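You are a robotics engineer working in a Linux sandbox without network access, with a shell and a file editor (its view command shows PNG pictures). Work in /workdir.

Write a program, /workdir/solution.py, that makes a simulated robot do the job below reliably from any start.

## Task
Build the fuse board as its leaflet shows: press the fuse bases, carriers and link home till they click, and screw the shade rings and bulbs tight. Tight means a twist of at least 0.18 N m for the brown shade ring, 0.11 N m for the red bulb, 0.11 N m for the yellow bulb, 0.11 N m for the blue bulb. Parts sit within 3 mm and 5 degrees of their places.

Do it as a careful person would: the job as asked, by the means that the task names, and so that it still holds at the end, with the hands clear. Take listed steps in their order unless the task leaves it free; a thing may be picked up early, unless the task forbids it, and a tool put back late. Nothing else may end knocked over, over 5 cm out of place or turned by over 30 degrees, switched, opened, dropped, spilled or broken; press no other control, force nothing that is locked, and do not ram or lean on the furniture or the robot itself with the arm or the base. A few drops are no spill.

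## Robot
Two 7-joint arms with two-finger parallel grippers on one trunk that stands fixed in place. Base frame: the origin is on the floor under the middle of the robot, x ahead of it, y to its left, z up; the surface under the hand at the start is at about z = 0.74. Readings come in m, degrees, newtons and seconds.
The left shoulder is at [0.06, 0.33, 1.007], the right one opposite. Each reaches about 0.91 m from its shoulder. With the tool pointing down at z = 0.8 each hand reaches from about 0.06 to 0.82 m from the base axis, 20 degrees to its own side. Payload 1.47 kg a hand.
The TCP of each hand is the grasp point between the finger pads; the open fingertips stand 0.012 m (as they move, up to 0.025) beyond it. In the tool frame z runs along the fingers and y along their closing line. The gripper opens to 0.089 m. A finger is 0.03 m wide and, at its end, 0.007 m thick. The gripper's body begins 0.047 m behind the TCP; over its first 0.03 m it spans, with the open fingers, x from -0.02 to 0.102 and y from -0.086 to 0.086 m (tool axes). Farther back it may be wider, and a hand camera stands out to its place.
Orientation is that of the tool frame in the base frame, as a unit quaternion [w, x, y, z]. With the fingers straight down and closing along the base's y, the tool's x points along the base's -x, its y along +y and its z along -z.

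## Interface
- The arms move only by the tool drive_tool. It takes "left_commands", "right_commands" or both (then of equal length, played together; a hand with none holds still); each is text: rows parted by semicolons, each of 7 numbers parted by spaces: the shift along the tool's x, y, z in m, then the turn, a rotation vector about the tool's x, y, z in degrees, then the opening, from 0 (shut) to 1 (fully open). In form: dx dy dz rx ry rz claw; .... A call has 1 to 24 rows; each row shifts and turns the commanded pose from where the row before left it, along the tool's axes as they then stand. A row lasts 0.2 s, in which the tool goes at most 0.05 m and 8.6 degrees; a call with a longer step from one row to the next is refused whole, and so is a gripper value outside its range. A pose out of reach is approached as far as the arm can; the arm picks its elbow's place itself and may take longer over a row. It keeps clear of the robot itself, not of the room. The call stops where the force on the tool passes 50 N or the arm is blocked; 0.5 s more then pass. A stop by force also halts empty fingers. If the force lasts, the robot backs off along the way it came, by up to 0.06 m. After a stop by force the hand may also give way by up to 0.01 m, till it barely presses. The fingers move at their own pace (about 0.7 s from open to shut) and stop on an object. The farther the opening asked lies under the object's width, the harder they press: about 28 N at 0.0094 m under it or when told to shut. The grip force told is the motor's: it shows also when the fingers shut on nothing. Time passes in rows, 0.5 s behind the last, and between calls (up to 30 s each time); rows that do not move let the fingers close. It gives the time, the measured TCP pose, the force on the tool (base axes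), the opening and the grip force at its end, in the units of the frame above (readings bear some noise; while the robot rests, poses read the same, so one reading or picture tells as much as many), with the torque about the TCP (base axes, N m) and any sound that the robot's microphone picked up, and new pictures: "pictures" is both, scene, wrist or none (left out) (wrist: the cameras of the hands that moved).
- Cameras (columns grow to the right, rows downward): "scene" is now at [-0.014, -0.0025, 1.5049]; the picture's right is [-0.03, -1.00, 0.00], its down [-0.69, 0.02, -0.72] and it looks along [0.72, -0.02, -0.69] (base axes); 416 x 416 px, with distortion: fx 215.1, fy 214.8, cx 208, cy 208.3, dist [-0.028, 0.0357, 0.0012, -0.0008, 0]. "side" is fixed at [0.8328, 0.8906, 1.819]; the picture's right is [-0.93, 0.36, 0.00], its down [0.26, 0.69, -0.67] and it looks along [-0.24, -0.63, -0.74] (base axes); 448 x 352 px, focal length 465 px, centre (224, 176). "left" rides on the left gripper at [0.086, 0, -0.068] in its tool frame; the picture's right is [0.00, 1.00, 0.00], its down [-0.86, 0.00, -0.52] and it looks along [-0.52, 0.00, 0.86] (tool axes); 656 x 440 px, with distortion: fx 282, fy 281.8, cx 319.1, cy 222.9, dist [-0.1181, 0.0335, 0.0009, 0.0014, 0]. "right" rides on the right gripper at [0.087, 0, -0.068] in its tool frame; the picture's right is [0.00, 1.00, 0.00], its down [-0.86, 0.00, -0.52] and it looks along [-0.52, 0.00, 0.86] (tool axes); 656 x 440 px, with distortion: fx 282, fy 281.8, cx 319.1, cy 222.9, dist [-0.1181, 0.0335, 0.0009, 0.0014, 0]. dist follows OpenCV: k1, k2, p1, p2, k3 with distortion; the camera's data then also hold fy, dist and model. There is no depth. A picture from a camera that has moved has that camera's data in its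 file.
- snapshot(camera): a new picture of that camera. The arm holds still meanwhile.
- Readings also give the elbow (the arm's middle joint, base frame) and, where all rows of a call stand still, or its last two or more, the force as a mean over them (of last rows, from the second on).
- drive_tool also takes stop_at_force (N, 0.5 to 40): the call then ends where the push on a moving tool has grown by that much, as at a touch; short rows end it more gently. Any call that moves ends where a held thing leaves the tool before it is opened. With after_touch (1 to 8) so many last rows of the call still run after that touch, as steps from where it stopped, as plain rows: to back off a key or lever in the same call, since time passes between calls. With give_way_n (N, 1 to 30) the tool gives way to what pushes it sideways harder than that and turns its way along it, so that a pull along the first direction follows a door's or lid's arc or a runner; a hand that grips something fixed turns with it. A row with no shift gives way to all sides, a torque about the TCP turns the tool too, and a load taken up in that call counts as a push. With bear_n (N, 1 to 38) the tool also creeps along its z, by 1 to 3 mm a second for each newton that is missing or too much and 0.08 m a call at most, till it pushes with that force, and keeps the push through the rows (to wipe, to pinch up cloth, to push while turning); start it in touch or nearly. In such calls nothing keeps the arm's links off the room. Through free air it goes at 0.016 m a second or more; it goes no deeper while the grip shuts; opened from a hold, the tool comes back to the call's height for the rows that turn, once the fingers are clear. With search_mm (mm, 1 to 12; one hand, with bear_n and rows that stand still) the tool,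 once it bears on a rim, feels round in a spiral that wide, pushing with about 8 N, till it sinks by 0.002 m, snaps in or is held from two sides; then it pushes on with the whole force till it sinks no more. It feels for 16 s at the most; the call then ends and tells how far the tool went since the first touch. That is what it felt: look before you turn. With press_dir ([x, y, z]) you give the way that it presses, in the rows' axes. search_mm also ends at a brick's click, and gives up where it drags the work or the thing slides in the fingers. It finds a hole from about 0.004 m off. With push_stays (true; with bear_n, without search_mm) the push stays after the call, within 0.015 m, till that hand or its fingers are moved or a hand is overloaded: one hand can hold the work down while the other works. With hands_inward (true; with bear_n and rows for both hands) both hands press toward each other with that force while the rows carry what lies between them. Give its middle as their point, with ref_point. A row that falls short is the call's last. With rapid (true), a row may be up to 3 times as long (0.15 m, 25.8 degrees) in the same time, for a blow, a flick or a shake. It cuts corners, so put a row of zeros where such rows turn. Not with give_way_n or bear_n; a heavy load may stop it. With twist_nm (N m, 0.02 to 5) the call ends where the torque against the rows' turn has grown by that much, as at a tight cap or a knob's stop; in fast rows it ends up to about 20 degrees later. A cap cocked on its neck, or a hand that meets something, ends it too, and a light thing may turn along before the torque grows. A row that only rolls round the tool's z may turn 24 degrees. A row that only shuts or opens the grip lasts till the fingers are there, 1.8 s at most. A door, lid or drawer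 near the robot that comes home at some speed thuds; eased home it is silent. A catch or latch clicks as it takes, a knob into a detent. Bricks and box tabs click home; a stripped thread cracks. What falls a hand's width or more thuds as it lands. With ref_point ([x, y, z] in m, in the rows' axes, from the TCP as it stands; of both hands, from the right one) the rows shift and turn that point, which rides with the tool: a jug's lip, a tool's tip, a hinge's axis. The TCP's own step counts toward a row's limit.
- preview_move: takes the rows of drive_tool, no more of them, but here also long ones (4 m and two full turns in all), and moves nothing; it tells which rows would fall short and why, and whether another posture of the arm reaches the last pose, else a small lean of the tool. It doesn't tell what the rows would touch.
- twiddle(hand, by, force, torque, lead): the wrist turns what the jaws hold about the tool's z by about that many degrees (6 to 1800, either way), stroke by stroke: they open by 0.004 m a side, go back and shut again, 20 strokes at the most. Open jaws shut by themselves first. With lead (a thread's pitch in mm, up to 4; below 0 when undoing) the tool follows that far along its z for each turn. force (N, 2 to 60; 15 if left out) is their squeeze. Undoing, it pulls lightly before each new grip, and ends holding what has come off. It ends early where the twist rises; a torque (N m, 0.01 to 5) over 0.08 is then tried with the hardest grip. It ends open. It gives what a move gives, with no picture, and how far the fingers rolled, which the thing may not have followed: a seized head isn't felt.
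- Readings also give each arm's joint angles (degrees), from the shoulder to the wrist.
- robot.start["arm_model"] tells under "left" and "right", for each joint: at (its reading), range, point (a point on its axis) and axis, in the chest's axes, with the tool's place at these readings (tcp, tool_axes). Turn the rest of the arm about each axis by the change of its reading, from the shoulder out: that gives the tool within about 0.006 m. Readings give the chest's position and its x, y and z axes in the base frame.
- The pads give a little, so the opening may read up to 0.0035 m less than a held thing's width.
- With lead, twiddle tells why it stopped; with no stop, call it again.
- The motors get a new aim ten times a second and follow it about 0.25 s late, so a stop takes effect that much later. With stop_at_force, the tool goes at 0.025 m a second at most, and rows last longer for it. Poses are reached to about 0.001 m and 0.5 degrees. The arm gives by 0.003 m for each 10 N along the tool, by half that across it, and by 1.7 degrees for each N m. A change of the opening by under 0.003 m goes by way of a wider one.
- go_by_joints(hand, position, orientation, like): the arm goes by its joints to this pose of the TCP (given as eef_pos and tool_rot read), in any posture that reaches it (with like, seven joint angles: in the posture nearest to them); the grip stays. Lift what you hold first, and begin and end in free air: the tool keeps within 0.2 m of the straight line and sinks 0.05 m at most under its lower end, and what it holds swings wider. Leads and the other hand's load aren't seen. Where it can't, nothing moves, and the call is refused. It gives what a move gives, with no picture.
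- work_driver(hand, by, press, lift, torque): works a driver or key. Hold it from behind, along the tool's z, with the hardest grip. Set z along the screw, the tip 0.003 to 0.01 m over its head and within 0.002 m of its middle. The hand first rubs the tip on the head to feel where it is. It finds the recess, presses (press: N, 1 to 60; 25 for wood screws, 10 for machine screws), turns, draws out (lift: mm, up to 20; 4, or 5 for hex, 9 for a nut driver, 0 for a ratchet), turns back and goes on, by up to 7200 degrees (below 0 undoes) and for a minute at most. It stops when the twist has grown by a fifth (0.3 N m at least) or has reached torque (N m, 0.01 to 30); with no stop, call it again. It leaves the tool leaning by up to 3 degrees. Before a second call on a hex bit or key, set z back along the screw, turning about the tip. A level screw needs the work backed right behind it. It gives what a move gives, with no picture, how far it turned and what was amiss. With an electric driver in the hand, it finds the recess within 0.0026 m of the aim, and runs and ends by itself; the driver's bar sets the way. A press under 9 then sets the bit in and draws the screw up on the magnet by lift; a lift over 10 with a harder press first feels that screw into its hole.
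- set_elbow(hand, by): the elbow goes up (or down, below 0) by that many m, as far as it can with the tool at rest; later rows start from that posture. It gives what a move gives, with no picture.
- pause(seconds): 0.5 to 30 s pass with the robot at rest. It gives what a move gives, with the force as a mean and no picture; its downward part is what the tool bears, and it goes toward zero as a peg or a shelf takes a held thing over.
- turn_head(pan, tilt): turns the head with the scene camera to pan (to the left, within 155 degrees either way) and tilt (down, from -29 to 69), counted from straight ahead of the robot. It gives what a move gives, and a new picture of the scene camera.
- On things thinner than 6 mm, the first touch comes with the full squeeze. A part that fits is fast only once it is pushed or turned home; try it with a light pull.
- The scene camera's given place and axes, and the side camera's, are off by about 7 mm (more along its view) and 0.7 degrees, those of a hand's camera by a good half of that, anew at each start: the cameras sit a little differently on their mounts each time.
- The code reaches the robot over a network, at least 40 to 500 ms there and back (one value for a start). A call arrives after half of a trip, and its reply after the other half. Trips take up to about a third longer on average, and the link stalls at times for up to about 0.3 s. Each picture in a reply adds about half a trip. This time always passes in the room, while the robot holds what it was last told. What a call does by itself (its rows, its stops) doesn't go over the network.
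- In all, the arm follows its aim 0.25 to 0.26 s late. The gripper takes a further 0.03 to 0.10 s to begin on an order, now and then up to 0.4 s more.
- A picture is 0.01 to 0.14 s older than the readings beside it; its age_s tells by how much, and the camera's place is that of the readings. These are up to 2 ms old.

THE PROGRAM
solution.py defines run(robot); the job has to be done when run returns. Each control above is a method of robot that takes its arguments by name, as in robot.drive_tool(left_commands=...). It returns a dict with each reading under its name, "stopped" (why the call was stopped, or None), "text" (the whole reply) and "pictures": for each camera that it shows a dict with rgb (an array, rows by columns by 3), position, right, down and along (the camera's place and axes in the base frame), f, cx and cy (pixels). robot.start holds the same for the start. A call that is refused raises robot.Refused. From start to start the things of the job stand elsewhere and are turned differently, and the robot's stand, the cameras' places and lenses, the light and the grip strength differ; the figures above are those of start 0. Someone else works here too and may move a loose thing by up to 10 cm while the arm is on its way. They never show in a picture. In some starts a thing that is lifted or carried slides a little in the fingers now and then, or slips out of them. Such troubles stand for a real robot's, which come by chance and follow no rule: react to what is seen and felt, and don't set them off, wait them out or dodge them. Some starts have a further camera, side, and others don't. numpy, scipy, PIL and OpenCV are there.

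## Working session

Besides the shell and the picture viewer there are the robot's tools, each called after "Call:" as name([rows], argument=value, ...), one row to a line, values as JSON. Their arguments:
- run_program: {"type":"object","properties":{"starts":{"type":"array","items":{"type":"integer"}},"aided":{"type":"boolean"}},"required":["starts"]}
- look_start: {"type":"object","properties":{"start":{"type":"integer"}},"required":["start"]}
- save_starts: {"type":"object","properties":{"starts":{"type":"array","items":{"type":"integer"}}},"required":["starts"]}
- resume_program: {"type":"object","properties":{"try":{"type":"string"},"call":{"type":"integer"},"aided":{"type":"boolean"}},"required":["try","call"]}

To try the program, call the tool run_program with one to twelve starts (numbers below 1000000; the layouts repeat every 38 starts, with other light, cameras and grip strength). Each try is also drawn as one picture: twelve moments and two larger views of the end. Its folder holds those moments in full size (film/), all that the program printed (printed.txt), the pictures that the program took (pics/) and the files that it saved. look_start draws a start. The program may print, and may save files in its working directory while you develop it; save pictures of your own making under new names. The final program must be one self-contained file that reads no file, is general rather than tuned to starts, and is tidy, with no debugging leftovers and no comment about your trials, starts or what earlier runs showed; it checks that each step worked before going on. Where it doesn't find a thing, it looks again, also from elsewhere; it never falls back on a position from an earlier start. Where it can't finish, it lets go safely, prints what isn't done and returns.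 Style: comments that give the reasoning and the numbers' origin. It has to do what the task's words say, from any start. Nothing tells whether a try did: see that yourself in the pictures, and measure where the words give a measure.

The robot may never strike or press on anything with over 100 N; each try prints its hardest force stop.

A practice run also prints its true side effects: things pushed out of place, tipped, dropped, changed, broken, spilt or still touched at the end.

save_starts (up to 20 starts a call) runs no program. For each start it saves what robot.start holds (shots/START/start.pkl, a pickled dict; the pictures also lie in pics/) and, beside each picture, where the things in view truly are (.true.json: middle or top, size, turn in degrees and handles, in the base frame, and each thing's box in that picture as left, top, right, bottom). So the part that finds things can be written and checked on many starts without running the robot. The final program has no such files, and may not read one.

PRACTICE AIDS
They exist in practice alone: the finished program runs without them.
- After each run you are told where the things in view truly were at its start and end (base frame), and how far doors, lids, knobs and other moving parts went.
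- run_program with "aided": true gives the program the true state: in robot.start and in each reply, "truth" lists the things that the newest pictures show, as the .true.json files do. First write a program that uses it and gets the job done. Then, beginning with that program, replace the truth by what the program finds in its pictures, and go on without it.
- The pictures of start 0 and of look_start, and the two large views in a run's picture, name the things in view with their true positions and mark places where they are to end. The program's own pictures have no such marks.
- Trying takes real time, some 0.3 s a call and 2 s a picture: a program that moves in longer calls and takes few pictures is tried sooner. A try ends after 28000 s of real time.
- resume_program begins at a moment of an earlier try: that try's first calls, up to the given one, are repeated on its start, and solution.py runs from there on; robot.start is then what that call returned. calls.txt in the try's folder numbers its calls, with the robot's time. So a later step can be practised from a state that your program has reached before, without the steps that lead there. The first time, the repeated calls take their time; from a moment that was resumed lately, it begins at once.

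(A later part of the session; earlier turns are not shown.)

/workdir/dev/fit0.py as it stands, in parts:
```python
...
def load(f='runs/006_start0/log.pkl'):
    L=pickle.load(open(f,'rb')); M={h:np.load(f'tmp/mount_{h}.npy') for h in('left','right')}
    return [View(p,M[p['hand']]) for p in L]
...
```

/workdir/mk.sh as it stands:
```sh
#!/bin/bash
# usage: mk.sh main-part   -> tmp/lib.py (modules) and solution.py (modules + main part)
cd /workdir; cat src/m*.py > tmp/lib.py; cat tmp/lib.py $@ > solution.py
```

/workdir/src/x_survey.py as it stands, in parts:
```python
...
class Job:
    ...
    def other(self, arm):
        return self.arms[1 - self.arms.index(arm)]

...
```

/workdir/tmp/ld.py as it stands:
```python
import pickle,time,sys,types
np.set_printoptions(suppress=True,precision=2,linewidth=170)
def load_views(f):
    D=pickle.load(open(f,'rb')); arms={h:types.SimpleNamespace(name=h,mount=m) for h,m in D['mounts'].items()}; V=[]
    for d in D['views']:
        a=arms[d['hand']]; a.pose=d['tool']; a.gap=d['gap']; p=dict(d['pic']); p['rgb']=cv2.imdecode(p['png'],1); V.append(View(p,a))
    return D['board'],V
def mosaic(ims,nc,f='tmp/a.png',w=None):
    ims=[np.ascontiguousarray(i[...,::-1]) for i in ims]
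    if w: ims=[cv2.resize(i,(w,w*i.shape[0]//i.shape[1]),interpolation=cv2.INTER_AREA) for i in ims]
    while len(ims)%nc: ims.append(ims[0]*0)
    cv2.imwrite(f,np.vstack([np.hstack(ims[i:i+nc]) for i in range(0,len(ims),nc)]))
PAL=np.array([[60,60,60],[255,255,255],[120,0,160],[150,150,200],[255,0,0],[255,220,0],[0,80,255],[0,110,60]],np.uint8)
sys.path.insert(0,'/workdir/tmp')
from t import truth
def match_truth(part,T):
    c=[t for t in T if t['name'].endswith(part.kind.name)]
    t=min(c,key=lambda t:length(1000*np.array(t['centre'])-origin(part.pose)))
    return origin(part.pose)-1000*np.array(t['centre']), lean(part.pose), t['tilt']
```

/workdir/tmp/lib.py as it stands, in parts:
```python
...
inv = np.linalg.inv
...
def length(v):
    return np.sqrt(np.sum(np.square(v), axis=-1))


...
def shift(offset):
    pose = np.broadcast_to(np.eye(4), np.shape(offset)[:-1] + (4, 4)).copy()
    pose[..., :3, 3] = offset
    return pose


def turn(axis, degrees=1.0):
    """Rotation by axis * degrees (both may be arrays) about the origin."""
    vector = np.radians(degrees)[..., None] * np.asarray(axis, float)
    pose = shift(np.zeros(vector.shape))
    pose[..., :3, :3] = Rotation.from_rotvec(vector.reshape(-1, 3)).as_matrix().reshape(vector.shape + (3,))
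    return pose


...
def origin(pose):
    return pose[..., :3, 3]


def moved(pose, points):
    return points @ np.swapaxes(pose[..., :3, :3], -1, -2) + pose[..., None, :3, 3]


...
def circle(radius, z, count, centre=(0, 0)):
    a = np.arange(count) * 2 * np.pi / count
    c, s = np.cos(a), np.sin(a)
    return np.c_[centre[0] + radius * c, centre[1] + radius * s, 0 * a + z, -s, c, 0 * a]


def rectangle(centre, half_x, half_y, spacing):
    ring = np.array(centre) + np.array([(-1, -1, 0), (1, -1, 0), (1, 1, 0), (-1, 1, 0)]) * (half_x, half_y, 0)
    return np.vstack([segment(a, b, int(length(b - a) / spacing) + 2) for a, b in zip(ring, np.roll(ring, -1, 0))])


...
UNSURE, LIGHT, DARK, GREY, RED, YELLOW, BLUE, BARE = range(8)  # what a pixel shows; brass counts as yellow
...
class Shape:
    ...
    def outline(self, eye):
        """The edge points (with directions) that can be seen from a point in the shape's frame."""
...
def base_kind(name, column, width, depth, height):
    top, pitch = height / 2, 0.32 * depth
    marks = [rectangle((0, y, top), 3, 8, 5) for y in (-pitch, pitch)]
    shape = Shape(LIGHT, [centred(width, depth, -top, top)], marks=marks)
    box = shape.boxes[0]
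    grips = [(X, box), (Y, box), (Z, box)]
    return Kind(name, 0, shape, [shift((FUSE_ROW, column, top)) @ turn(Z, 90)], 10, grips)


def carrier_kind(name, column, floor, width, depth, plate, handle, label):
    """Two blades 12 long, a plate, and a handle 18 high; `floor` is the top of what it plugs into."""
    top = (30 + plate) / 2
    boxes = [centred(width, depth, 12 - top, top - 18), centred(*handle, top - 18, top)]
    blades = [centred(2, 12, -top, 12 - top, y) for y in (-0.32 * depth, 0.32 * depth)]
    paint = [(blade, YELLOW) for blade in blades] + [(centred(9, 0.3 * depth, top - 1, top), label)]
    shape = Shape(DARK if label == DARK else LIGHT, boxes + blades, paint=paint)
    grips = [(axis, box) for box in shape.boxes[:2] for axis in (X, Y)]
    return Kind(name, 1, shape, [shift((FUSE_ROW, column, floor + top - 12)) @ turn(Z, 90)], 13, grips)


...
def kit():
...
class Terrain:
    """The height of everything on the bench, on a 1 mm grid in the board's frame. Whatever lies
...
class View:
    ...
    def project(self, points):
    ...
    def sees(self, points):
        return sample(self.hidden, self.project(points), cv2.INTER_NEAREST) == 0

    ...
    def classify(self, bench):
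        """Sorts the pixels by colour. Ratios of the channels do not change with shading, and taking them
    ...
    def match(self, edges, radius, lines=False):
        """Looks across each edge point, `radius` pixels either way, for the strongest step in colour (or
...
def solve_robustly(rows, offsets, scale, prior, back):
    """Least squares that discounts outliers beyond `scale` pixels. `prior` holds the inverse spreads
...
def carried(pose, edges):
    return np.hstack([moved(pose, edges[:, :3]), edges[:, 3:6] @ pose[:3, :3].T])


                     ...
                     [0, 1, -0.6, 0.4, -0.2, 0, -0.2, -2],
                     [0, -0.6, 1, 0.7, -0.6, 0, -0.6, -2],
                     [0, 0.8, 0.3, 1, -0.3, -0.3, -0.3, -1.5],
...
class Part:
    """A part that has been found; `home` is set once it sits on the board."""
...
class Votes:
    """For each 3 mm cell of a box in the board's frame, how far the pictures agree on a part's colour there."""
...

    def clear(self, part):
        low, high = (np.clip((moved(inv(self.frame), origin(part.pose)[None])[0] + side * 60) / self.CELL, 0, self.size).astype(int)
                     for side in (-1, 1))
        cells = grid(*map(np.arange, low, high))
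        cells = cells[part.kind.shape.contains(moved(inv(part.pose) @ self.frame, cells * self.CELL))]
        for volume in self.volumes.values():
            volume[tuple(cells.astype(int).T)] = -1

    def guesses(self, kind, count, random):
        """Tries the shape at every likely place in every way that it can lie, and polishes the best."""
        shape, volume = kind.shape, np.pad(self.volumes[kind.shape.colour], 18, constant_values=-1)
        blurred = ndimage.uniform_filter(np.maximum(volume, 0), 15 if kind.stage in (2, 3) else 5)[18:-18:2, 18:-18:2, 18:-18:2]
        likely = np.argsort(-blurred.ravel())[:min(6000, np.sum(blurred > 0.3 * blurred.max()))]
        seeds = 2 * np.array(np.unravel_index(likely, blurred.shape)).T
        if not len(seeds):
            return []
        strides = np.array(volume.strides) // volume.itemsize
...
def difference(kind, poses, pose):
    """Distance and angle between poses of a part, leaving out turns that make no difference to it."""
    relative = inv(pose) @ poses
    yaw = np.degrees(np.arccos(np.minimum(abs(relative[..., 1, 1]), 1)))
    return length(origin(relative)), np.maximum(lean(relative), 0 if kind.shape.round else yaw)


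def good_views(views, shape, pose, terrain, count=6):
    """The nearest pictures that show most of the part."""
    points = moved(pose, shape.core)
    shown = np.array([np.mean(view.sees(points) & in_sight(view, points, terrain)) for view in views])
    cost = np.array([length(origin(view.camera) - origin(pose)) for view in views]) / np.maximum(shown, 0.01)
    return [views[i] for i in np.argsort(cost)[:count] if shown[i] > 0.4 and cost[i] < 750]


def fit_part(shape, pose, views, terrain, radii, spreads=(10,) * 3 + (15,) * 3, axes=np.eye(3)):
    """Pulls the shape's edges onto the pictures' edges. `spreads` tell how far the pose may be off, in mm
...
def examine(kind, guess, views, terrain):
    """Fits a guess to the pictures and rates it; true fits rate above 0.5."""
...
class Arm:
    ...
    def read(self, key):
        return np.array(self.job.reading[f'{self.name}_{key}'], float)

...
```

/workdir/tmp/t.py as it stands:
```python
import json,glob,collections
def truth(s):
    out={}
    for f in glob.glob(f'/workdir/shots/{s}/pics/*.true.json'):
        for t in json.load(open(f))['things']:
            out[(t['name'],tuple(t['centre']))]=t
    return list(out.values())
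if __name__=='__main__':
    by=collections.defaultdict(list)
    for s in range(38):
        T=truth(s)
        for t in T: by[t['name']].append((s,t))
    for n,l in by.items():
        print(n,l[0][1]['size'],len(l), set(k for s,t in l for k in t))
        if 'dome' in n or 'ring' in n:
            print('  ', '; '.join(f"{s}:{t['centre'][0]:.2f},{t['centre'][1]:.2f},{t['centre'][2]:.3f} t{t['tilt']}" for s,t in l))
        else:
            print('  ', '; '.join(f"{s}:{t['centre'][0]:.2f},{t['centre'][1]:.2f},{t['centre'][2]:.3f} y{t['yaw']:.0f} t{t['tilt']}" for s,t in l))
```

```bash
cd /workdir; python3 - <<'E'
s=open('src/m5_find.py').read()
a=s.index("    def clear(self, part):"); b=s.index("    def guesses(")
s=s[:a]+'''    def clear(self, part):
        """Takes a found part out of the vote, with the cells above it that its outlines enclose."""
        cells = np.round(moved(inv(self.frame) @ part.pose, part.kind.shape.skin) / self.CELL).astype(int)
        cells = cells[np.all((cells >= 0) & (cells < self.size), 1)]
        footprint = np.zeros(self.size[:2], bool)
        footprint[cells[:, 0], cells[:, 1]] = True
        footprint = ndimage.binary_dilation(ndimage.binary_fill_holes(footprint))
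        for volume in self.volumes.values():
            volume[footprint] = np.minimum(volume[footprint], -0.3)

'''+s[b:]
s=s.replace("[0, -0.6, 1, 0.7, -0.6, 0, -0.6, -2]","[0, 0, 1, 0.8, -0.6, 0, -0.6, -2]")
s+='''

def search(kinds, views, box, bench, known):
    """Finds parts of the given kinds (a kind may be listed several times) in a box of the board's frame.
    Bulky kinds go first and only sure fits are taken at first, as a small shape also fits inside a big part."""
    votes, random = Votes(views, np.array(box), bench), np.random.default_rng(0)
    kinds, found = sorted(kinds, key=lambda kind: (kind.shape.colour == DARK, -kind.shape.cells.astype(bool).sum())), []
    for part in known:
        votes.clear(part)
    for limit, count in ((0.55, 4), (0.45, 10), (0.35, 10)):
        for kind in list(kinds):
            parts = [examine(kind, guess, views, bench) for guess in votes.guesses(kind, count, random)]
            parts = [part for part in parts if all(length(origin(part.pose - other.pose)) > 15 for other in known + found)]
            best = max(parts, key=lambda part: part.quality, default=None)
            if best:  # its outline may be much the same when it lies on another side
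                flips = (90, 180, 270) if kind.stage == 0 else (180,) if kind.stage == 2 else ()
                best = max([best] + [examine(kind, best.pose @ turn(Y, a), views, bench) for a in flips], key=lambda part: part.quality)
            if best and best.quality > limit:
                best.round = limit
                kinds.remove(kind)
                found.append(best)
                votes.clear(best)
    return found
'''
open('src/m5_find.py','w').write(s)
E
./mk.sh src/x_survey.py
cat > tmp/a7.py <<'E'
exec(open('tmp/lib.py').read()); exec(open('tmp/ld.py').read())
K=kit(); ALL=[k for k in K for h in k.homes]
for s in map(int,sys.argv[1:]):
    t0=time.time(); board,V=load_views(f'data/{s}.pkl'); b=Terrain(board); T=truth(s)
    for v in V: v.classify(b)
    F=search(ALL,V,[-350,250,-530,425,-45,55],b,[])
    print('start',s,len(F),round(time.time()-t0,1),'missing',[k.name for k in K if sum(p.kind is k for p in F)<len(k.homes)],'maxerr',max(length(match_truth(p,T)[0]) for p in F).round(1))
    for p in F:
        d,l,tl=match_truth(p,T)
        if p.quality<0.55 or length(d)>1.5 or abs(l-tl)>6: print('   ',p.kind.name,f'{p.quality:.2f}',p.info,d,f'{l:.0f}/{tl}',origin(b.to_board@p.pose).round())
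    pickle.dump((board,[(p.kind.name,p.pose,p.quality) for p in F]),open(f'data/found{s}.pk','wb'))
E
(python3 tmp/a7.py 0 1 2 3 4 5 6 7 8 > tmp/o1.txt 2>&1 &  python3 tmp/a7.py 9 10 11 12 16 18 27 33 35 > tmp/o2.txt 2>&1; wait); cat tmp/o1.txt tmp/o2.txt
```

```text
start 0 16 26.9 missing [] maxerr 76.0
    large fuse base 0.92 [0.93 0.94 0.02 6.  ] [0.07 0.46 0.12] 179/0 [-91. 317. -15.]
    small fuse base 0.73 [0.85 0.92 0.14 5.  ] [-0.    0.49  0.32] 179/0 [-87. 375. -19.]
    small fuse carrier 0.61 [0.65 0.81 0.06 6.  ] [-0.67 -0.48  1.82] 106/107 [143. 371. -16.]
    medium fuse base 0.87 [0.88 0.81 0.01 6.  ] [-0.39  0.17 -0.07] 170/10 [-169.   74.  -22.]
    lamp dome 0.51 [0.82 0.32 0.   5.  ] [ 0.22 -0.11 -0.74] 0/0 [ -13. -451.  -31.]
    neutral link 0.51 [0.67 0.46 0.   6.  ] [-0.13 -0.01 -0.32] 106/104 [-40. 256. -19.]
    lamp dome 0.44 [0.81 0.24 0.   6.  ] [-0.26  0.    0.18] 13/13 [-167. -333.  -24.]
    shade ring 0.42 [0.5  0.55 0.   3.  ] [-24.39 -71.    12.11] 67/0 [  62. -523.  -24.]
start 1 14 30.8 missing ['large fuse carrier', 'shade ring'] maxerr 127.0
    large fuse base 0.59 [0.62 0.67 0.02 6.  ] [  -2.77 -125.6   -18.94] 173/9 [-181.   49.  -40.]
    blue bulb 0.71 [0.72 0.68 0.   6.  ] [ 1.18  0.95 -0.03] 6/0 [ 131. -208.   10.]
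    medium fuse base 0.82 [0.84 0.91 0.03 6.  ] [0.01 0.35 0.55] 179/0 [-70. 215. -16.]
    small fuse base 0.77 [0.85 0.92 0.1  6.  ] [ 0.58  0.35 -0.11] 179/0 [149. 355. -19.]
    red bulb 0.50 [0.71 0.4  0.   6.  ] [ 6.21 -1.87  1.42] 27/0 [ 136. -287.   12.]
    lamp dome 0.52 [0.74 0.4  0.   6.  ] [ 0.27  0.6  -0.83] 2/0 [  66. -436.  -31.]
    lamp dome 0.47 [0.84 0.25 0.   6.  ] [0.49 0.35 0.42] 16/16 [-159. -166.  -22.]
    neutral link 0.51 [0.65 0.5  0.   6.  ] [ 0.25 -0.24 -0.53] 103/104 [ -8. 367. -19.]
    medium fuse carrier 0.36 [0.43 0.66 0.12 6.  ] [ 0.62 -0.13 -3.16] 34/0 [-81. 291. -14.]
    shade ring 0.43 [0.76 0.26 0.   6.  ] [0.16 0.35 0.38] 0/0 [  36. -297.  -23.]
start 2 14 22.3 missing ['lamp dome'] maxerr 1.4
    large fuse base 0.92 [0.92 0.83 0.   6.  ] [ 0.15 -0.2   0.47] 168/13 [-160.  184.  -19.]
    medium fuse base 0.87 [0.88 0.87 0.02 6.  ] [-0.3   0.06  0.49] 180/0 [-48. 215. -17.]
    small fuse base 0.88 [0.89 0.86 0.01 6.  ] [-0.21  0.12  0.87] 180/0 [-106.  327.  -19.]
    shade ring 0.41 [0.78 0.23 0.   6.  ] [0.32 0.25 0.99] 1/0 [  60. -343.  -23.]
start 3 16 29.7 missing [] maxerr 382.2
    large fuse base 0.95 [0.95 0.81 0.   6.  ] [-0.3   0.41 -0.11] 162/19 [-175.  214.  -21.]
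    medium fuse base 0.81 [0.85 0.84 0.05 6.  ] [-0.15  0.32  0.01] 179/0 [-161.   85.  -29.]
    small fuse base 0.86 [0.88 0.73 0.01 6.  ] [0.66 0.1  0.16] 167/13 [-172.  334.  -25.]
    medium fuse carrier 0.62 [0.63 0.85 0.03 6.  ] [0.21 0.23 0.25] 7/0 [109. 352. -11.]
    lamp dome 0.52 [0.87 0.31 0.01 4.  ] [-0.04  0.12 -0.37] 1/0 [ -83. -453.  -30.]
    lamp dome 0.44 [0.85 0.22 0.   6.  ] [0.01 0.28 0.  ] 0/0 [-172. -174.  -30.]
    lamp dome 0.37 [0.37 0.87 0.   5.  ] [374.31 -40.77  65.45] 6/13 [ 207. -101.   42.]
    neutral link 0.39 [0.66 0.29 0.   6.  ] [ 0.75 -0.16 -0.15] 105/104 [ 13. 338. -19.]
start 4 14 23.0 missing ['lamp dome', 'shade ring'] maxerr 10.8
    large fuse base 0.83 [0.84 0.86 0.01 6.  ] [0.03 0.01 0.96] 180/0 [-50. 221. -15.]
    yellow bulb 0.95 [0.95 0.82 0.   4.  ] [ 0.43 -1.88  1.37] 10/0 [ 141. -436.   -4.]
    blue bulb 0.58 [0.66 0.66 0.09 6.  ] [ 8.82 -3.77  4.94] 42/0 [ 155. -114.   11.]
    medium fuse base 0.89 [0.9  0.84 0.01 6.  ] [0.1  0.02 0.45] 179/0 [146.  65. -17.]
    small fuse base 0.80 [0.83 0.8  0.04 6.  ] [ 0.17 -0.4   0.53] 180/0 [-172.   38.  -31.]
    neutral link 0.52 [0.64 0.51 0.01 6.  ] [ 0.2  -0.65  0.51] 105/104 [-169.  266.  -31.]
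    shade ring 0.47 [0.76 0.32 0.   6.  ] [0.07 0.08 1.24] 1/0 [  37. -362.  -23.]
start 5 14 31.6 missing ['medium fuse carrier', 'small fuse carrier'] maxerr 385.9
    large fuse base 0.88 [0.89 0.93 0.   6.  ] [-0.03  0.22  0.44] 180/0 [-71. 296. -15.]
    medium fuse base 0.80 [0.81 0.88 0.01 6.  ] [-0.02  0.23  0.35] 180/0 [-70. 215. -17.]
    small fuse base 0.83 [0.87 0.91 0.05 5.  ] [-0.03  0.2   0.41] 180/0 [-70. 350. -19.]
    shade ring 0.51 [0.88 0.28 0.   6.  ] [0.02 0.3  0.74] 1/0 [152.  57. -23.]
    lamp dome 0.36 [0.49 0.65 0.21 6.  ] [  4.82 385.69  10.06] 121/0 [-167.  263.  -20.]
    shade ring 0.41 [0.81 0.2  0.   6.  ] [0.02 0.29 0.88] 0/0 [ -21. -226.  -23.]
    shade ring 0.37 [0.79 0.18 0.01 6.  ] [0.15 0.47 1.16] 1/0 [  78. -205.  -23.]
start 6 15 33.6 missing ['shade ring'] maxerr 348.3
    large fuse base 0.80 [0.8  0.9  0.01 6.  ] [-0.    0.02  0.67] 180/0 [-99. 233. -14.]
    small fuse base 0.77 [0.78 0.88 0.02 6.  ] [-0.09  0.36  0.42] 179/0 [-95. 327. -19.]
    medium fuse base 0.87 [0.89 0.87 0.03 6.  ] [ 0.01 -0.3  -0.24] 167/13 [-159.    2.  -21.]
    lamp dome 0.51 [0.86 0.3  0.   6.  ] [ 0.19 -0.2   0.99] 14/14 [  95. -424.  -23.]
    lamp dome 0.35 [0.35 0.87 0.   4.  ] [114.18 322.55  65.06] 5/14 [ 209. -102.   41.]
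    shade ring 0.41 [0.79 0.21 0.   6.  ] [-0.08  0.25  0.96] 0/0 [  16. -324.  -23.]
start 7 15 20.5 missing ['lamp dome'] maxerr 2.8
    large fuse base 0.86 [0.86 0.92 0.   6.  ] [-0.19  0.03  0.43] 180/0 [-70. 282. -15.]
    yellow bulb 0.79 [0.79 0.72 0.   5.  ] [ 1.78 -1.83  1.1 ] 13/0 [ 131. -363.   11.]
    medium fuse base 0.83 [0.9  0.88 0.07 6.  ] [-0.18 -0.16  0.34] 180/0 [-52. 206. -17.]
    small fuse base 0.87 [0.87 0.75 0.01 6.  ] [0.29 0.18 0.88] 168/12 [-168.  154.  -24.]
    lamp dome 0.49 [0.84 0.29 0.   6.  ] [0.49 0.43 0.47] 15/15 [-161. -310.  -23.]
start 8 15 22.1 missing ['lamp dome'] maxerr 178.8
    large fuse base 0.80 [0.9  0.59 0.   6.  ] [-0.22  0.08 -0.28] 180/0 [-182.  178.  -27.]
    red bulb 0.98 [0.98 0.73 0.   4.  ] [ 0.28 -2.58 -0.15] 12/0 [ 147. -423.   -5.]
    medium fuse base 0.82 [0.83 0.91 0.01 6.  ] [-0.06 -0.08  0.39] 179/0 [-58. 213. -17.]
    small fuse base 0.85 [0.86 0.89 0.01 6.  ] [0.18 0.01 0.02] 180/0 [-70. 289. -19.]
    neutral link 0.61 [0.62 0.74 0.02 6.  ] [ 0.8   0.11 -1.61] 2/0 [160. 351. -14.]
    lamp dome 0.40 [0.79 0.2  0.01 6.  ] [-0.17  0.37 -0.08] 1/0 [-173. -352.  -30.]
    shade ring 0.41 [0.41 0.74 0.   2.  ] [  89.27 -142.83   59.96] 117/0 [ 121. -535.   36.]
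    shade ring 0.41 [0.82 0.2  0.   6.  ] [-0.09  0.15  0.57] 0/0 [-114. -222.  -23.]
start 9 15 22.5 missing ['lamp dome'] maxerr 4.7
    large fuse base 0.78 [0.78 0.88 0.   6.  ] [-0.25  0.49  0.85] 180/0 [-79. 312. -15.]
    yellow bulb 0.74 [0.76 0.71 0.02 5.  ] [ 1.82 -3.93  1.75] 17/0 [ 132. -365.   11.]
    medium fuse base 0.80 [0.84 0.85 0.05 6.  ] [-0.68  0.2   0.65] 170/11 [-168.   -3.  -22.]
    small fuse base 0.91 [0.93 0.86 0.02 6.  ] [-0.27  0.17  1.11] 164/16 [-159.  221.  -24.]
    shade ring 0.43 [0.76 0.27 0.   6.  ] [0.25 0.45 1.12] 1/0 [  55. -288.  -24.]
start 10 15 27.5 missing ['lamp dome'] maxerr 72.6
    large fuse base 0.83 [0.87 0.94 0.05 6.  ] [0.24 0.28 0.61] 178/0 [130. 223. -15.]
    red bulb 0.90 [0.9  0.76 0.   4.  ] [ 0.31 -1.68  0.53] 7/0 [  -7. -452.   -5.]
    small fuse base 0.74 [0.79 0.73 0.05 6.  ] [0.06 0.33 0.42] 168/13 [-171.   93.  -25.]
    medium fuse base 0.84 [0.86 0.79 0.02 6.  ] [0.51 0.02 1.32] 159/22 [-174.  288.  -23.]
    shade ring 0.45 [0.47 0.66 0.   4.  ] [-31.93 -64.62   8.97] 70/0 [  97. -526.  -27.]
    lamp dome 0.43 [0.77 0.26 0.   6.  ] [ 0.49 -0.22  0.43] 14/13 [-156. -407.  -24.]
    lamp dome 0.43 [0.85 0.2  0.   6.  ] [-0.33  0.07  0.33] 14/14 [-163.  -73.  -23.]
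start 11 14 28.1 missing ['lamp dome', 'shade ring'] maxerr 6.7
    yellow bulb 0.90 [0.9  0.84 0.   4.  ] [ 0.44 -1.42  0.63] 9/0 [ 133. -428.   -4.]
    blue bulb 0.73 [0.75 0.72 0.02 6.  ] [ 5.26 -3.56  2.23] 29/0 [ 160. -172.    9.]
    medium fuse base 0.71 [0.75 0.93 0.06 6.  ] [0.   0.26 0.34] 179/0 [-36. 351. -17.]
    small fuse base 0.70 [0.75 0.75 0.06 6.  ] [-0.21 -0.61  0.51] 177/0 [-176.  297.  -31.]
    large fuse base 0.79 [0.83 0.66 0.01 6.  ] [ 0.1  -0.11 -0.  ] 171/10 [-164.   40.  -19.]
    neutral link 0.53 [0.66 0.52 0.02 6.  ] [-0.31 -0.56 -0.14] 103/104 [-168.  255.  -31.]
    medium fuse carrier 0.42 [0.44 0.74 0.03 6.  ] [ 0.04 -0.38  4.08] 18/0 [ 55. 350.  -5.]
start 12 15 28.0 missing ['shade ring'] maxerr 4.2
    large fuse base 0.93 [0.93 0.91 0.   6.  ] [-0.09  0.47  1.05] 180/0 [ 21. 346. -14.]
    blue bulb 1.00 [1.   0.89 0.   3.  ] [-1.11 -3.99  0.82] 18/0 [  14. -462.   -4.]
    small fuse base 0.83 [0.83 0.86 0.   6.  ] [0.01 0.44 0.9 ] 180/0 [-70. 300. -18.]
    medium fuse base 0.78 [0.92 0.55 0.01 6.  ] [-0.35  0.37  0.64] 169/11 [-165.  131.  -22.]
    lamp dome 0.40 [0.87 0.17 0.01 6.  ] [-0.16  0.29  0.21] 0/0 [-177.  -41.  -30.]
    neutral link 0.41 [0.74 0.26 0.   6.  ] [0.18 0.41 0.56] 104/104 [134. 350. -19.]
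start 16 13 37.1 missing ['large fuse carrier', 'small fuse carrier', 'lamp dome'] maxerr 108.9
    large fuse base 0.57 [0.66 0.59 0.03 6.  ] [ -4.45 107.18 -18.93] 174/8 [-185.  270.  -39.]
    yellow bulb 0.79 [0.8  0.72 0.01 6.  ] [ 2.41 -3.05 -0.03] 16/0 [ 132. -364.   11.]
    medium fuse base 0.95 [0.96 0.86 0.01 6.  ] [-0.39 -0.48 -0.64] 155/26 [-156.   69.  -23.]
    small fuse base 0.85 [0.85 0.85 0.01 6.  ] [ 0.14  0.26 -0.63] 179/0 [  4. 235. -19.]
    shade ring 0.51 [0.82 0.32 0.   6.  ] [ 0.39  0.23 -0.33] 1/0 [ 140. -134.  -24.]
    medium fuse carrier 0.36 [0.47 0.61 0.14 6.  ] [ 4.17  1.01 -4.72] 75/0 [157. 220. -15.]
    lamp dome 0.43 [0.8  0.24 0.   6.  ] [ 0.28 -0.18 -0.85] 0/0 [ 119. -435.  -30.]
    shade ring 0.41 [0.78 0.23 0.   6.  ] [ 0.25  0.01 -0.13] 0/0 [  48. -252.  -24.]
    shade ring 0.38 [0.82 0.16 0.   6.  ] [0.09 0.13 0.06] 1/0 [ -44. -261.  -23.]
start 18 16 21.3 missing [] maxerr 240.9
    large fuse base 0.92 [0.94 0.68 0.01 6.  ] [-0.09 -0.01  0.46] 169/11 [-158.  341.  -18.]
    medium fuse base 0.89 [0.91 0.87 0.02 6.  ] [ 0.08 -0.19 -0.25] 166/14 [-155.   39.  -20.]
    small fuse base 0.86 [0.87 0.91 0.01 6.  ] [ 0.32  0.62 -0.1 ] 178/0 [156. 182. -19.]
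    shade ring 0.54 [0.56 0.67 0.   4.  ] [112.11 -55.29  18.78] 110/0 [  95. -521.  -17.]
    lamp dome 0.35 [0.35 0.84 0.   4.  ] [217.85  92.68  44.43] 52/0 [ 220. -120.   26.]
    lamp dome 0.37 [0.37 0.89 0.   4.  ] [203.3    3.42  59.61] 12/0 [ 205. -210.   41.]
start 27 16 26.8 missing [] maxerr 3.0
    large fuse base 0.86 [0.86 0.92 0.   6.  ] [0.01 0.04 0.54] 180/0 [-70. 282. -14.]
    blue bulb 0.82 [0.82 0.82 0.   5.  ] [ 1.18 -2.75  0.51] 14/0 [  25. -453.   -4.]
    medium fuse base 0.79 [0.83 0.87 0.05 6.  ] [-0.16  0.23  0.08] 179/0 [-90. 198. -17.]
    small fuse base 0.85 [0.89 0.67 0.01 6.  ] [-0.41  0.12 -0.22] 179/0 [-174.  195.  -31.]
    medium fuse carrier 0.52 [0.55 0.69 0.05 6.  ] [-0.9   1.11 -0.3 ] 27/0 [122. 343. -11.]
    neutral link 0.50 [0.62 0.58 0.09 6.  ] [-0.94  0.48 -2.71] 12/3 [167.  73. -15.]
    lamp dome 0.42 [0.86 0.19 0.   6.  ] [-0.41  0.22 -0.08] 1/0 [-168.   43.  -30.]
    lamp dome 0.41 [0.86 0.18 0.   6.  ] [ 0.13 -0.17  0.01] 0/0 [-177. -123.  -30.]
start 33 16 23.9 missing [] maxerr 23.6
    large fuse base 0.91 [0.93 0.92 0.02 6.  ] [-0.13  0.39  0.65] 180/0 [129. 198. -15.]
    blue bulb 0.71 [0.83 0.83 0.14 6.  ] [-22.05  -5.32  -6.45] 38/77 [-200.  -95.  -30.]
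    small fuse base 0.83 [0.85 0.9  0.02 5.  ] [-0.16  0.35  1.18] 180/0 [-70. 350. -18.]
    medium fuse base 0.70 [0.89 0.49 0.   6.  ] [-0.55 -0.31  1.05] 170/10 [-172.  185.  -22.]
    large fuse carrier 0.42 [0.45 0.72 0.06 6.  ] [-0.41 -1.11 -2.37] 32/0 [-179.  108.  -26.]
    small fuse carrier 0.60 [0.61 0.71 0.02 4.  ] [-0.63  0.53 -1.62] 12/0 [-155.  368.  -25.]
    shade ring 0.39 [0.74 0.22 0.   6.  ] [-0.05  0.35  0.94] 1/0 [  55. -288.  -24.]
start 35 15 25.2 missing ['lamp dome'] maxerr 4.5
    large fuse base 0.80 [0.8  0.94 0.   5.  ] [-0.24  0.37 -0.37] 180/0 [-74. 332. -15.]
    medium fuse base 0.80 [0.81 0.85 0.01 6.  ] [ 0.12  0.28 -0.08] 180/0 [-70. 215. -17.]
    small fuse base 0.85 [0.88 0.69 0.03 6.  ] [0.25 0.46 0.18] 180/0 [-174.  204.  -31.]
    large fuse carrier 0.46 [0.54 0.73 0.14 6.  ] [-0.38  1.53 -4.24] 32/0 [-178.  124.  -27.]
    shade ring 0.48 [0.8 0.3 0.  6. ] [0.36 0.5  0.38] 1/0 [  37. -362.  -23.]
    medium fuse carrier 0.41 [0.47 0.67 0.09 6.  ] [ 1.14  0.25 -4.39] 33/0 [ 17. 359. -15.]
    lamp dome 0.45 [0.85 0.23 0.01 5.  ] [0.38 0.38 0.01] 0/0 [ -75. -456.  -30.]
    shade ring 0.42 [0.78 0.25 0.   6.  ] [0.31 0.53 0.59] 1/0 [  55. -288.  -23.]
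    shade ring 0.40 [0.82 0.19 0.   6.  ] [0.21 0.41 0.67] 1/0 [   9. -204.  -23.]
```

```bash
cd /workdir; cat >> tmp/ld.py <<'E'
def crop(v,shape,pose,half=55,z=3,labels=False,draw=True):
    c=np.round(v.project(origin(pose))).astype(int); src=PAL[v.labels] if labels else v.rgb
    M=np.float32([[z,0,z*(half-c[0])+(z-1)/2],[0,z,z*(half-c[1])+(z-1)/2]]); im=cv2.warpAffine(src,M,(2*half*z,2*half*z),flags=cv2.INTER_NEAREST if labels else cv2.INTER_CUBIC)
    if draw:
        e=carried(pose,shape.outline(moved(inv(pose),origin(v.camera)[None])[0])); sl,off,st=v.match(e,2)
        for p,o,k in zip(v.project(e[:,:3]),off,st):
            q=M@np.r_[p,1]; cv2.circle(im,(int(round(q[0])),int(round(q[1]))),1,(0,255,0) if abs(o)<0.8 and k>4 else (255,0,255),-1)
    return im
def kind_of(t,K):
    return next(k for k in K if t['name'].endswith(k.name))
def true_pose(t): return shift(1000*np.array(t['centre']))@turn(Z,t['yaw'])
E
cat > tmp/a8.py <<'E'
exec(open('tmp/lib.py').read()); exec(open('tmp/ld.py').read())
K=kit(); ims=[]
for s,name,i in ((33,'large fuse carrier',0),(1,'medium fuse carrier',0),(27,'lamp dome',1),(5,'large fuse base',0),(5,'shade ring',2)):
    board,V=load_views(f'data/{s}.pkl'); b=Terrain(board); t=[t for t in truth(s) if t['name'].endswith(name)][i]; k=kind_of(t,K); P=true_pose(t)
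    G=good_views(V,k.shape,P,b,5)
    for v in G: v.classify(b)
    P2,sh=fit_part(k.shape,P,G,b,(3,2,2)); print(t['tilt'],sh,difference(k,P2,P))
    ims+=[crop(v,k.shape,P2) for v in G[:4]]+[crop(G[0],k.shape,P2,labels=True)]
mosaic(ims,5)
E
python3 tmp/a8.py
```

```text
0 0.6622390891840607 (np.float64(0.4881390771964286), np.float64(0.4569800649045161))
0 0.6265560165975104 (np.float64(0.5822884356872287), np.float64(0.7062789669323493))
0 0.8688524590163934 (np.float64(0.17183423273925688), np.float64(0.12004847228284754))
0 0.7736549165120594 (np.float64(0.38737522379230055), np.float64(0.3476063244781454))
0 0.7783018867924528 (np.float64(0.9232726618787181), np.float64(0.24747706312073883))
```

View /workdir/tmp/a.png

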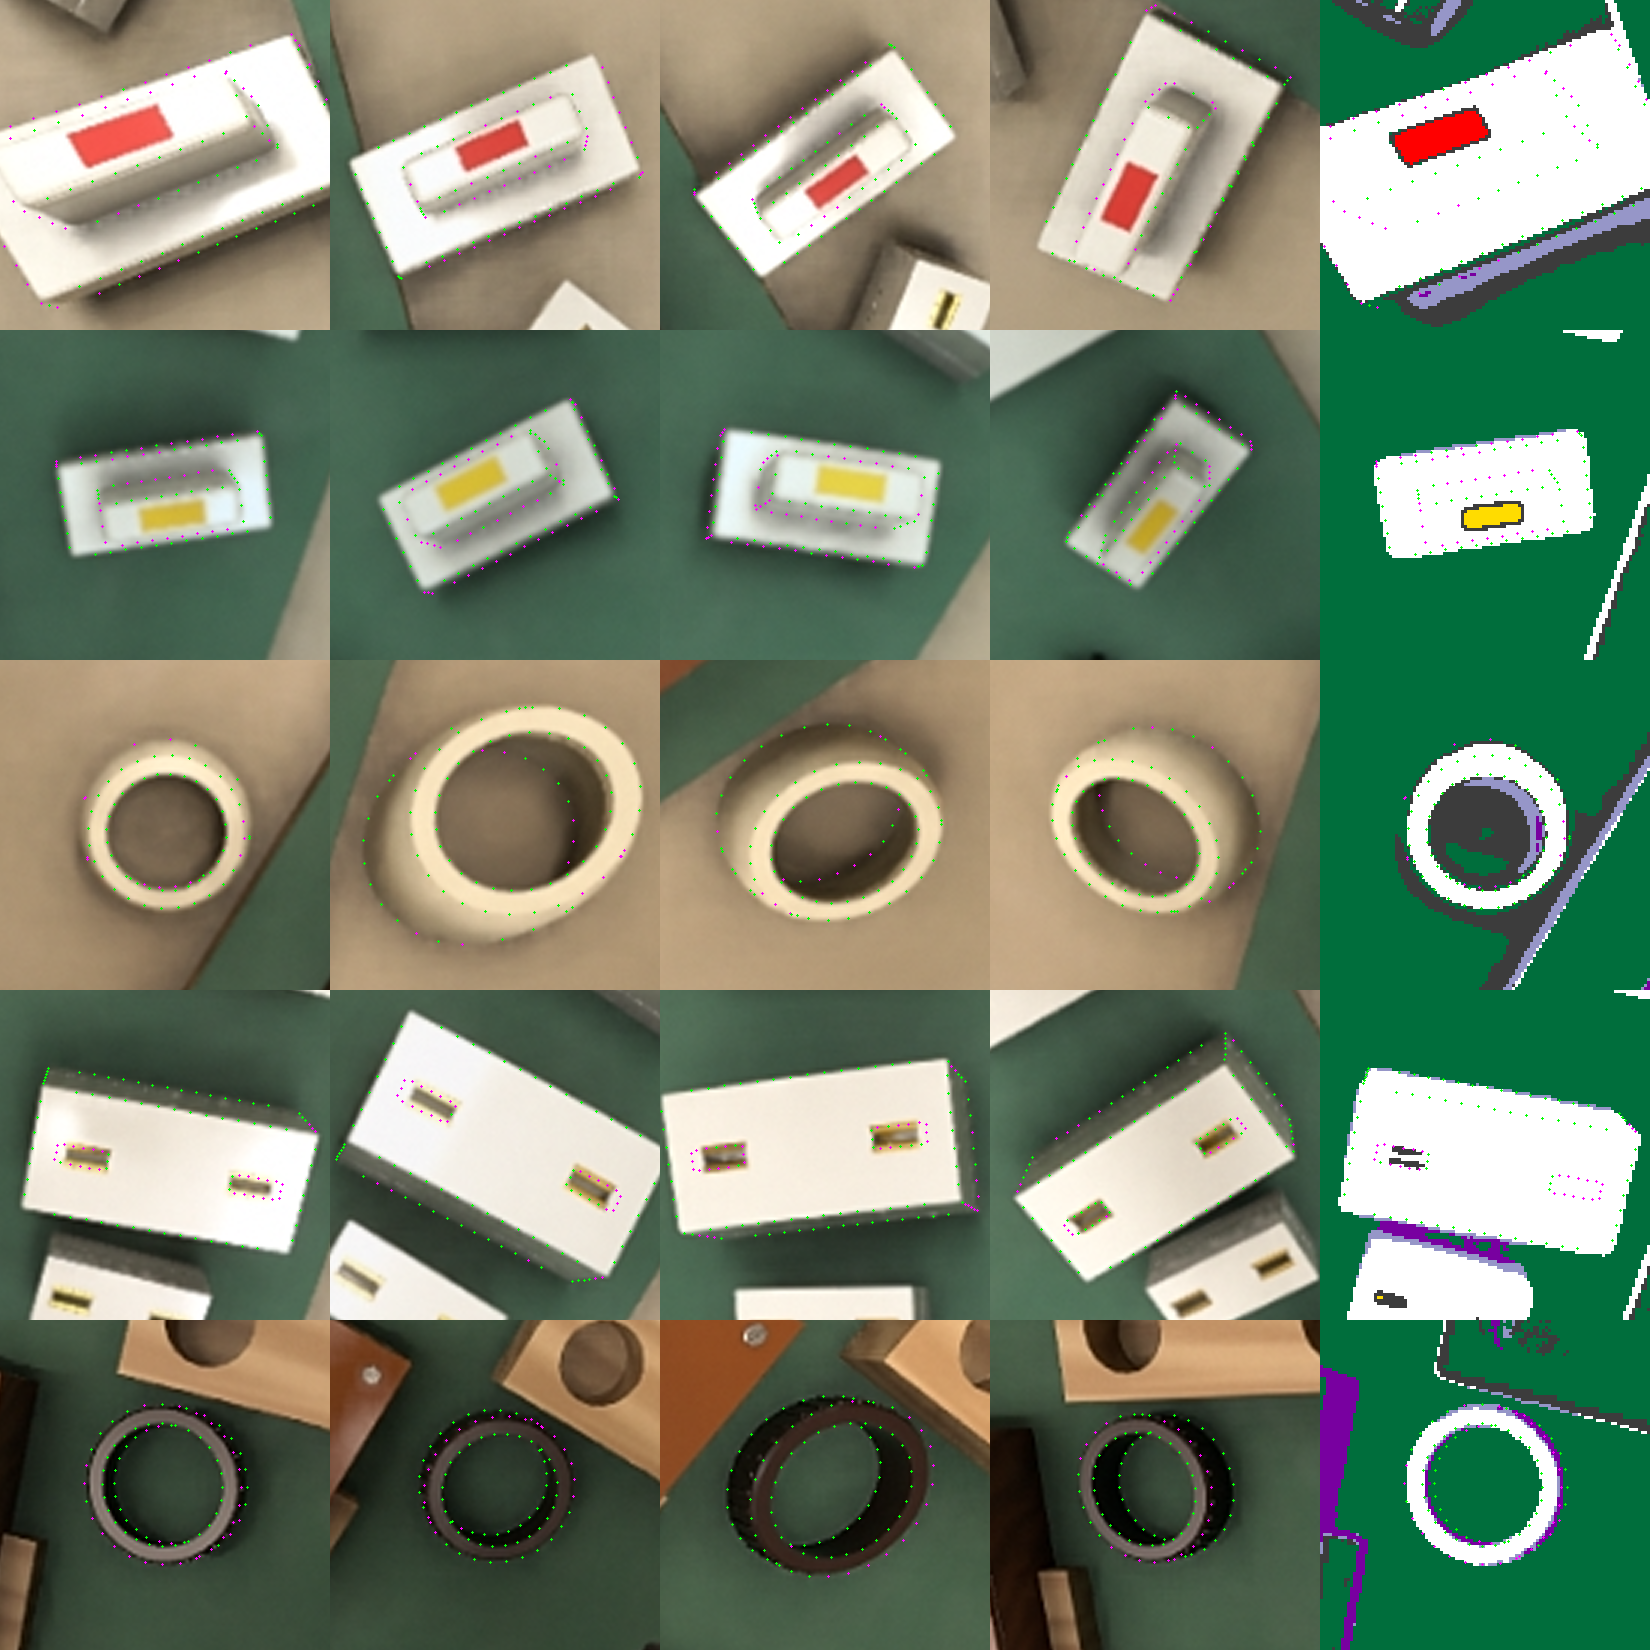

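```bash
cd /workdir; python3 - <<'E'
s=open('src/m1_models.py').read()
s=s.replace("top, pitch = height / 2, 0.32 * depth","top, pitch = height / 2, 0.3 * depth").replace("rectangle((0, y, top), 3, 8, 5)","rectangle((0, y, top), 2.2, 6.5, 5)")
s=s.replace("boxes + blades, paint=paint)","boxes + blades, paint=paint,\n                  marks=[rectangle((0, 0, top), 4.5, 0.15 * depth, 4)] * (label != DARK))")
open('src/m1_models.py','w').write(s)
E
./mk.sh src/x_survey.py
cat > tmp/a9.py <<'E'
exec(open('tmp/lib.py').read()); exec(open('tmp/ld.py').read())
import collections
K=kit(); KK={k.name:k for k in K}; acc=collections.defaultdict(list)
for s in (0,1,2,3,4,5,6,7,8,9,10,11,12,16,18,27,33,35):
    board,V=load_views(f'data/{s}.pkl'); b=Terrain(board); T=truth(s); _,F=pickle.load(open(f'data/found{s}.pk','rb'))
    poses=[(kind_of(t,K),true_pose(t),True) for t in T if t['tilt']==0]
    for n,P,q in F:
        p=Part(KK[n],P); d,l,tl=match_truth(p,T)
        if p.kind.stage==0 and l>120: P=P@turn(Y,180); l=180-l
        if tl>0 and length(d)<1.5 and abs(l-tl)<4: poses.append((p.kind,P,False))
    for k,P,flat in poses:
        G=good_views(V,k.shape,P,b,6)
        P,_=fit_part(k.shape,P,G,b,(3,2),spreads=(10,10,10,.01,.01,15) if flat else (10,)*6)
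        for v in G:
            e=k.shape.outline(moved(inv(P),origin(v.camera)[None])[0]); w=carried(P,e); ok=v.sees(w[:,:3]); e=e[ok]
            if not len(e): continue
            sl,off,st=v.match(w[ok],3); sl=sl@P[:3,:3]
            for p,a,o,g in zip(e,sl,off,st):
                if k.shape.round:
                    r=length(p[:2]); crease=abs(p[5])<1e-6 ; key=('bulb' if k.stage==4 else k.name,'c' if crease else 's',round(r,1),round(p[2],1)); row=(a[:2]@p[:2]/r,a[2])
                else:
                    ax=int(np.argmax(abs(p[3:6]))); o2=[i for i in range(3) if i!=ax]; sg=np.array([np.sign(p[0]),np.sign(p[1]),1])
                    key=(k.name,'xyz'[ax],round((p[:3]*sg)[o2[0]],1),round((p[:3]*sg)[o2[1]],1)); row=(a*sg)[o2]
                acc[key].append((*row,o,g))
last=None
for key in sorted(acc):
    A=np.array(acc[key]); g=A[:,3]>4
    if len(A)<60 or (key[1]=='z'): continue
    st,rest=solve_robustly(A[g,:2],A[g,2],0.4,np.array([1,1.]),0)
    if key[0]!=last: print('\n'+key[0]); last=key[0]
    print(f'{key[1]}({key[2]},{key[3]}){st[0]:+.1f},{st[1]:+.1f} {np.sum(abs(rest)<.8)/len(A):.1f};',end=' ')
E
python3 tmp/a9.py
```

```text
bulb
s(10.0,-35.4)-0.5,+0.5 0.6; s(12.0,-33.1)-0.4,+0.4 0.7; s(12.1,32.8)-0.0,-0.1 0.9; s(13.0,-28.0)+0.0,-0.0 0.8; s(13.0,-20.0)-0.0,+0.0 0.7; s(13.2,-15.0)-0.1,+0.0 0.8; s(13.6,-13.0)-0.2,+0.0 0.8; s(14.4,31.0)+0.0,+0.0 0.9; s(14.5,-10.0)-0.1,+0.0 0.8; s(16.0,-6.0)-0.1,+0.0 0.8; s(16.4,29.0)+0.0,+0.0 0.9; s(17.3,-2.1)+0.2,-0.1 0.8; s(18.2,26.7)+0.0,+0.0 0.9; s(18.5,1.7)+0.5,-0.1 0.8; s(19.6,4.9)+0.5,-0.2 0.8; s(19.6,24.3)+0.1,+0.0 0.9; s(20.7,7.6)+0.4,-0.2 0.8; s(20.7,21.6)+0.1,+0.0 0.9; s(21.4,10.3)+0.2,-0.0 0.8; s(21.4,18.9)+0.1,+0.0 0.9; s(21.8,13.2)+0.2,-0.0 0.8; s(21.8,16.0)+0.1,+0.0 0.9; 
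lamp dome
c(19.3,12.0)+0.0,-0.1 1.0; c(24.5,-12.0)+0.9,-0.2 0.6; c(25.2,12.0)-0.0,+0.0 0.9; c(28.3,-12.0)-0.0,-0.3 0.8; s(25.8,10.5)+0.2,+0.1 1.0; s(27.1,7.5)+0.2,+0.1 0.9; s(27.9,4.5)-0.0,-0.0 0.7; s(28.4,-10.5)-0.1,+0.0 0.7; s(28.4,1.5)+0.0,+0.0 0.7; s(28.6,-7.5)-0.1,+0.0 0.8; s(28.6,-1.5)-0.3,-0.0 0.8; s(28.7,-4.5)-0.3,-0.0 0.8; 
large fuse base
x(19.3,15.0)-0.1,+0.0 1.0; x(32.3,15.0)+0.1,+0.1 1.0; x(43.0,-15.0)-0.6,-0.1 0.7; x(43.0,15.0)+0.1,-0.1 1.0; y(2.2,15.0)+0.8,+0.1 0.5; y(20.0,-15.0)-0.5,-0.0 0.8; y(20.0,15.0)+0.0,-0.1 1.0; 
large fuse carrier
x(12.3,19.0)-2.3,+0.7 0.5; x(26.2,1.0)-0.1,+1.1 0.9; x(26.2,19.0)-0.2,-0.6 0.7; x(41.0,-7.0)-1.0,+0.1 0.6; x(41.0,1.0)-0.1,-0.1 1.0; y(4.5,19.0)-0.7,+0.8 0.9; y(6.8,1.0)-0.1,+0.7 0.8; y(6.8,19.0)-0.3,-0.8 0.7; y(19.0,-7.0)-0.5,+0.7 0.8; y(19.0,1.0)-0.1,-0.4 1.0; 
medium fuse base
x(14.5,13.0)-0.1,+0.1 1.0; x(27.5,13.0)+0.1,+0.1 1.0; x(35.0,-13.0)-0.7,-0.6 0.6; x(35.0,13.0)+0.1,-0.0 1.0; y(2.2,13.0)+1.0,+0.3 0.6; y(16.5,-13.0)-0.4,-0.1 0.7; y(16.5,13.0)+0.0,-0.1 1.0; 
medium fuse carrier
x(9.9,19.0)-0.1,+0.5 1.0; x(21.1,1.0)+0.0,+0.7 0.8; x(21.1,19.0)-0.2,-0.9 0.7; x(33.0,-7.0)-0.4,+0.9 0.7; x(33.0,1.0)-0.1,-0.5 1.0; y(1.0,-19.0)-0.5,+0.5 0.7; y(1.0,-7.0)+0.3,-0.1 0.8; y(4.5,19.0)-0.7,+0.7 0.7; y(6.8,1.0)+0.1,+0.7 0.7; y(6.8,19.0)-0.3,-0.9 0.8; y(15.5,-7.0)-0.6,+0.4 0.8; y(15.5,1.0)-0.0,-0.6 1.0; 
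neutral link
x(15.0,0.0)+0.4,-0.2 0.5; x(15.0,18.0)+0.4,-0.4 0.7; x(26.0,-6.0)-0.2,+0.6 0.7; x(26.0,0.0)-0.2,-0.4 0.8; y(1.0,-18.0)-0.9,+0.4 0.9; y(1.0,-6.0)+0.5,-0.4 0.9; y(7.0,0.0)-1.2,-1.1 0.6; y(7.0,18.0)-1.1,-0.7 0.7; y(11.0,-6.0)-0.7,+0.4 0.8; y(11.0,0.0)+0.2,-0.3 0.7; 
shade ring
c(19.2,-6.0)+0.1,-0.1 0.9; c(19.2,6.0)-0.0,+0.2 0.8; c(25.0,-6.0)-0.3,+0.3 0.9; c(25.0,6.0)-0.5,-0.8 0.7; s(25.0,-3.0)+0.1,+0.0 0.9; s(25.0,3.0)+0.0,+0.0 0.8; 
small fuse base
x(10.3,11.0)-0.1,+0.0 1.0; x(23.3,11.0)+0.1,+0.1 1.0; x(28.0,-11.0)-0.6,-0.5 0.6; x(28.0,11.0)+0.1,-0.0 1.0; y(2.2,11.0)+0.7,+0.3 0.5; y(13.5,-11.0)-0.7,-0.4 0.7; y(13.5,11.0)+0.1,-0.2 1.0; 
small fuse carrier
x(7.8,19.0)+1.9,+0.4 0.7; x(16.6,1.0)-0.4,+0.1 0.7; x(16.6,19.0)-0.1,-0.9 0.7; x(26.0,-7.0)-0.3,+0.6 0.7; x(26.0,1.0)-0.2,-0.2 0.8; y(1.0,-19.0)-0.7,+0.4 0.8; y(1.0,-7.0)+0.3,+0.3 0.7; y(4.5,19.0)-0.5,-0.1 0.7; y(6.8,1.0)-0.7,-0.2 0.7; y(6.8,19.0)-0.4,-0.5 0.8; y(12.5,-7.0)-0.5,+0.2 0.8; y(12.5,1.0)-0.2,-0.3 0.9; 
```

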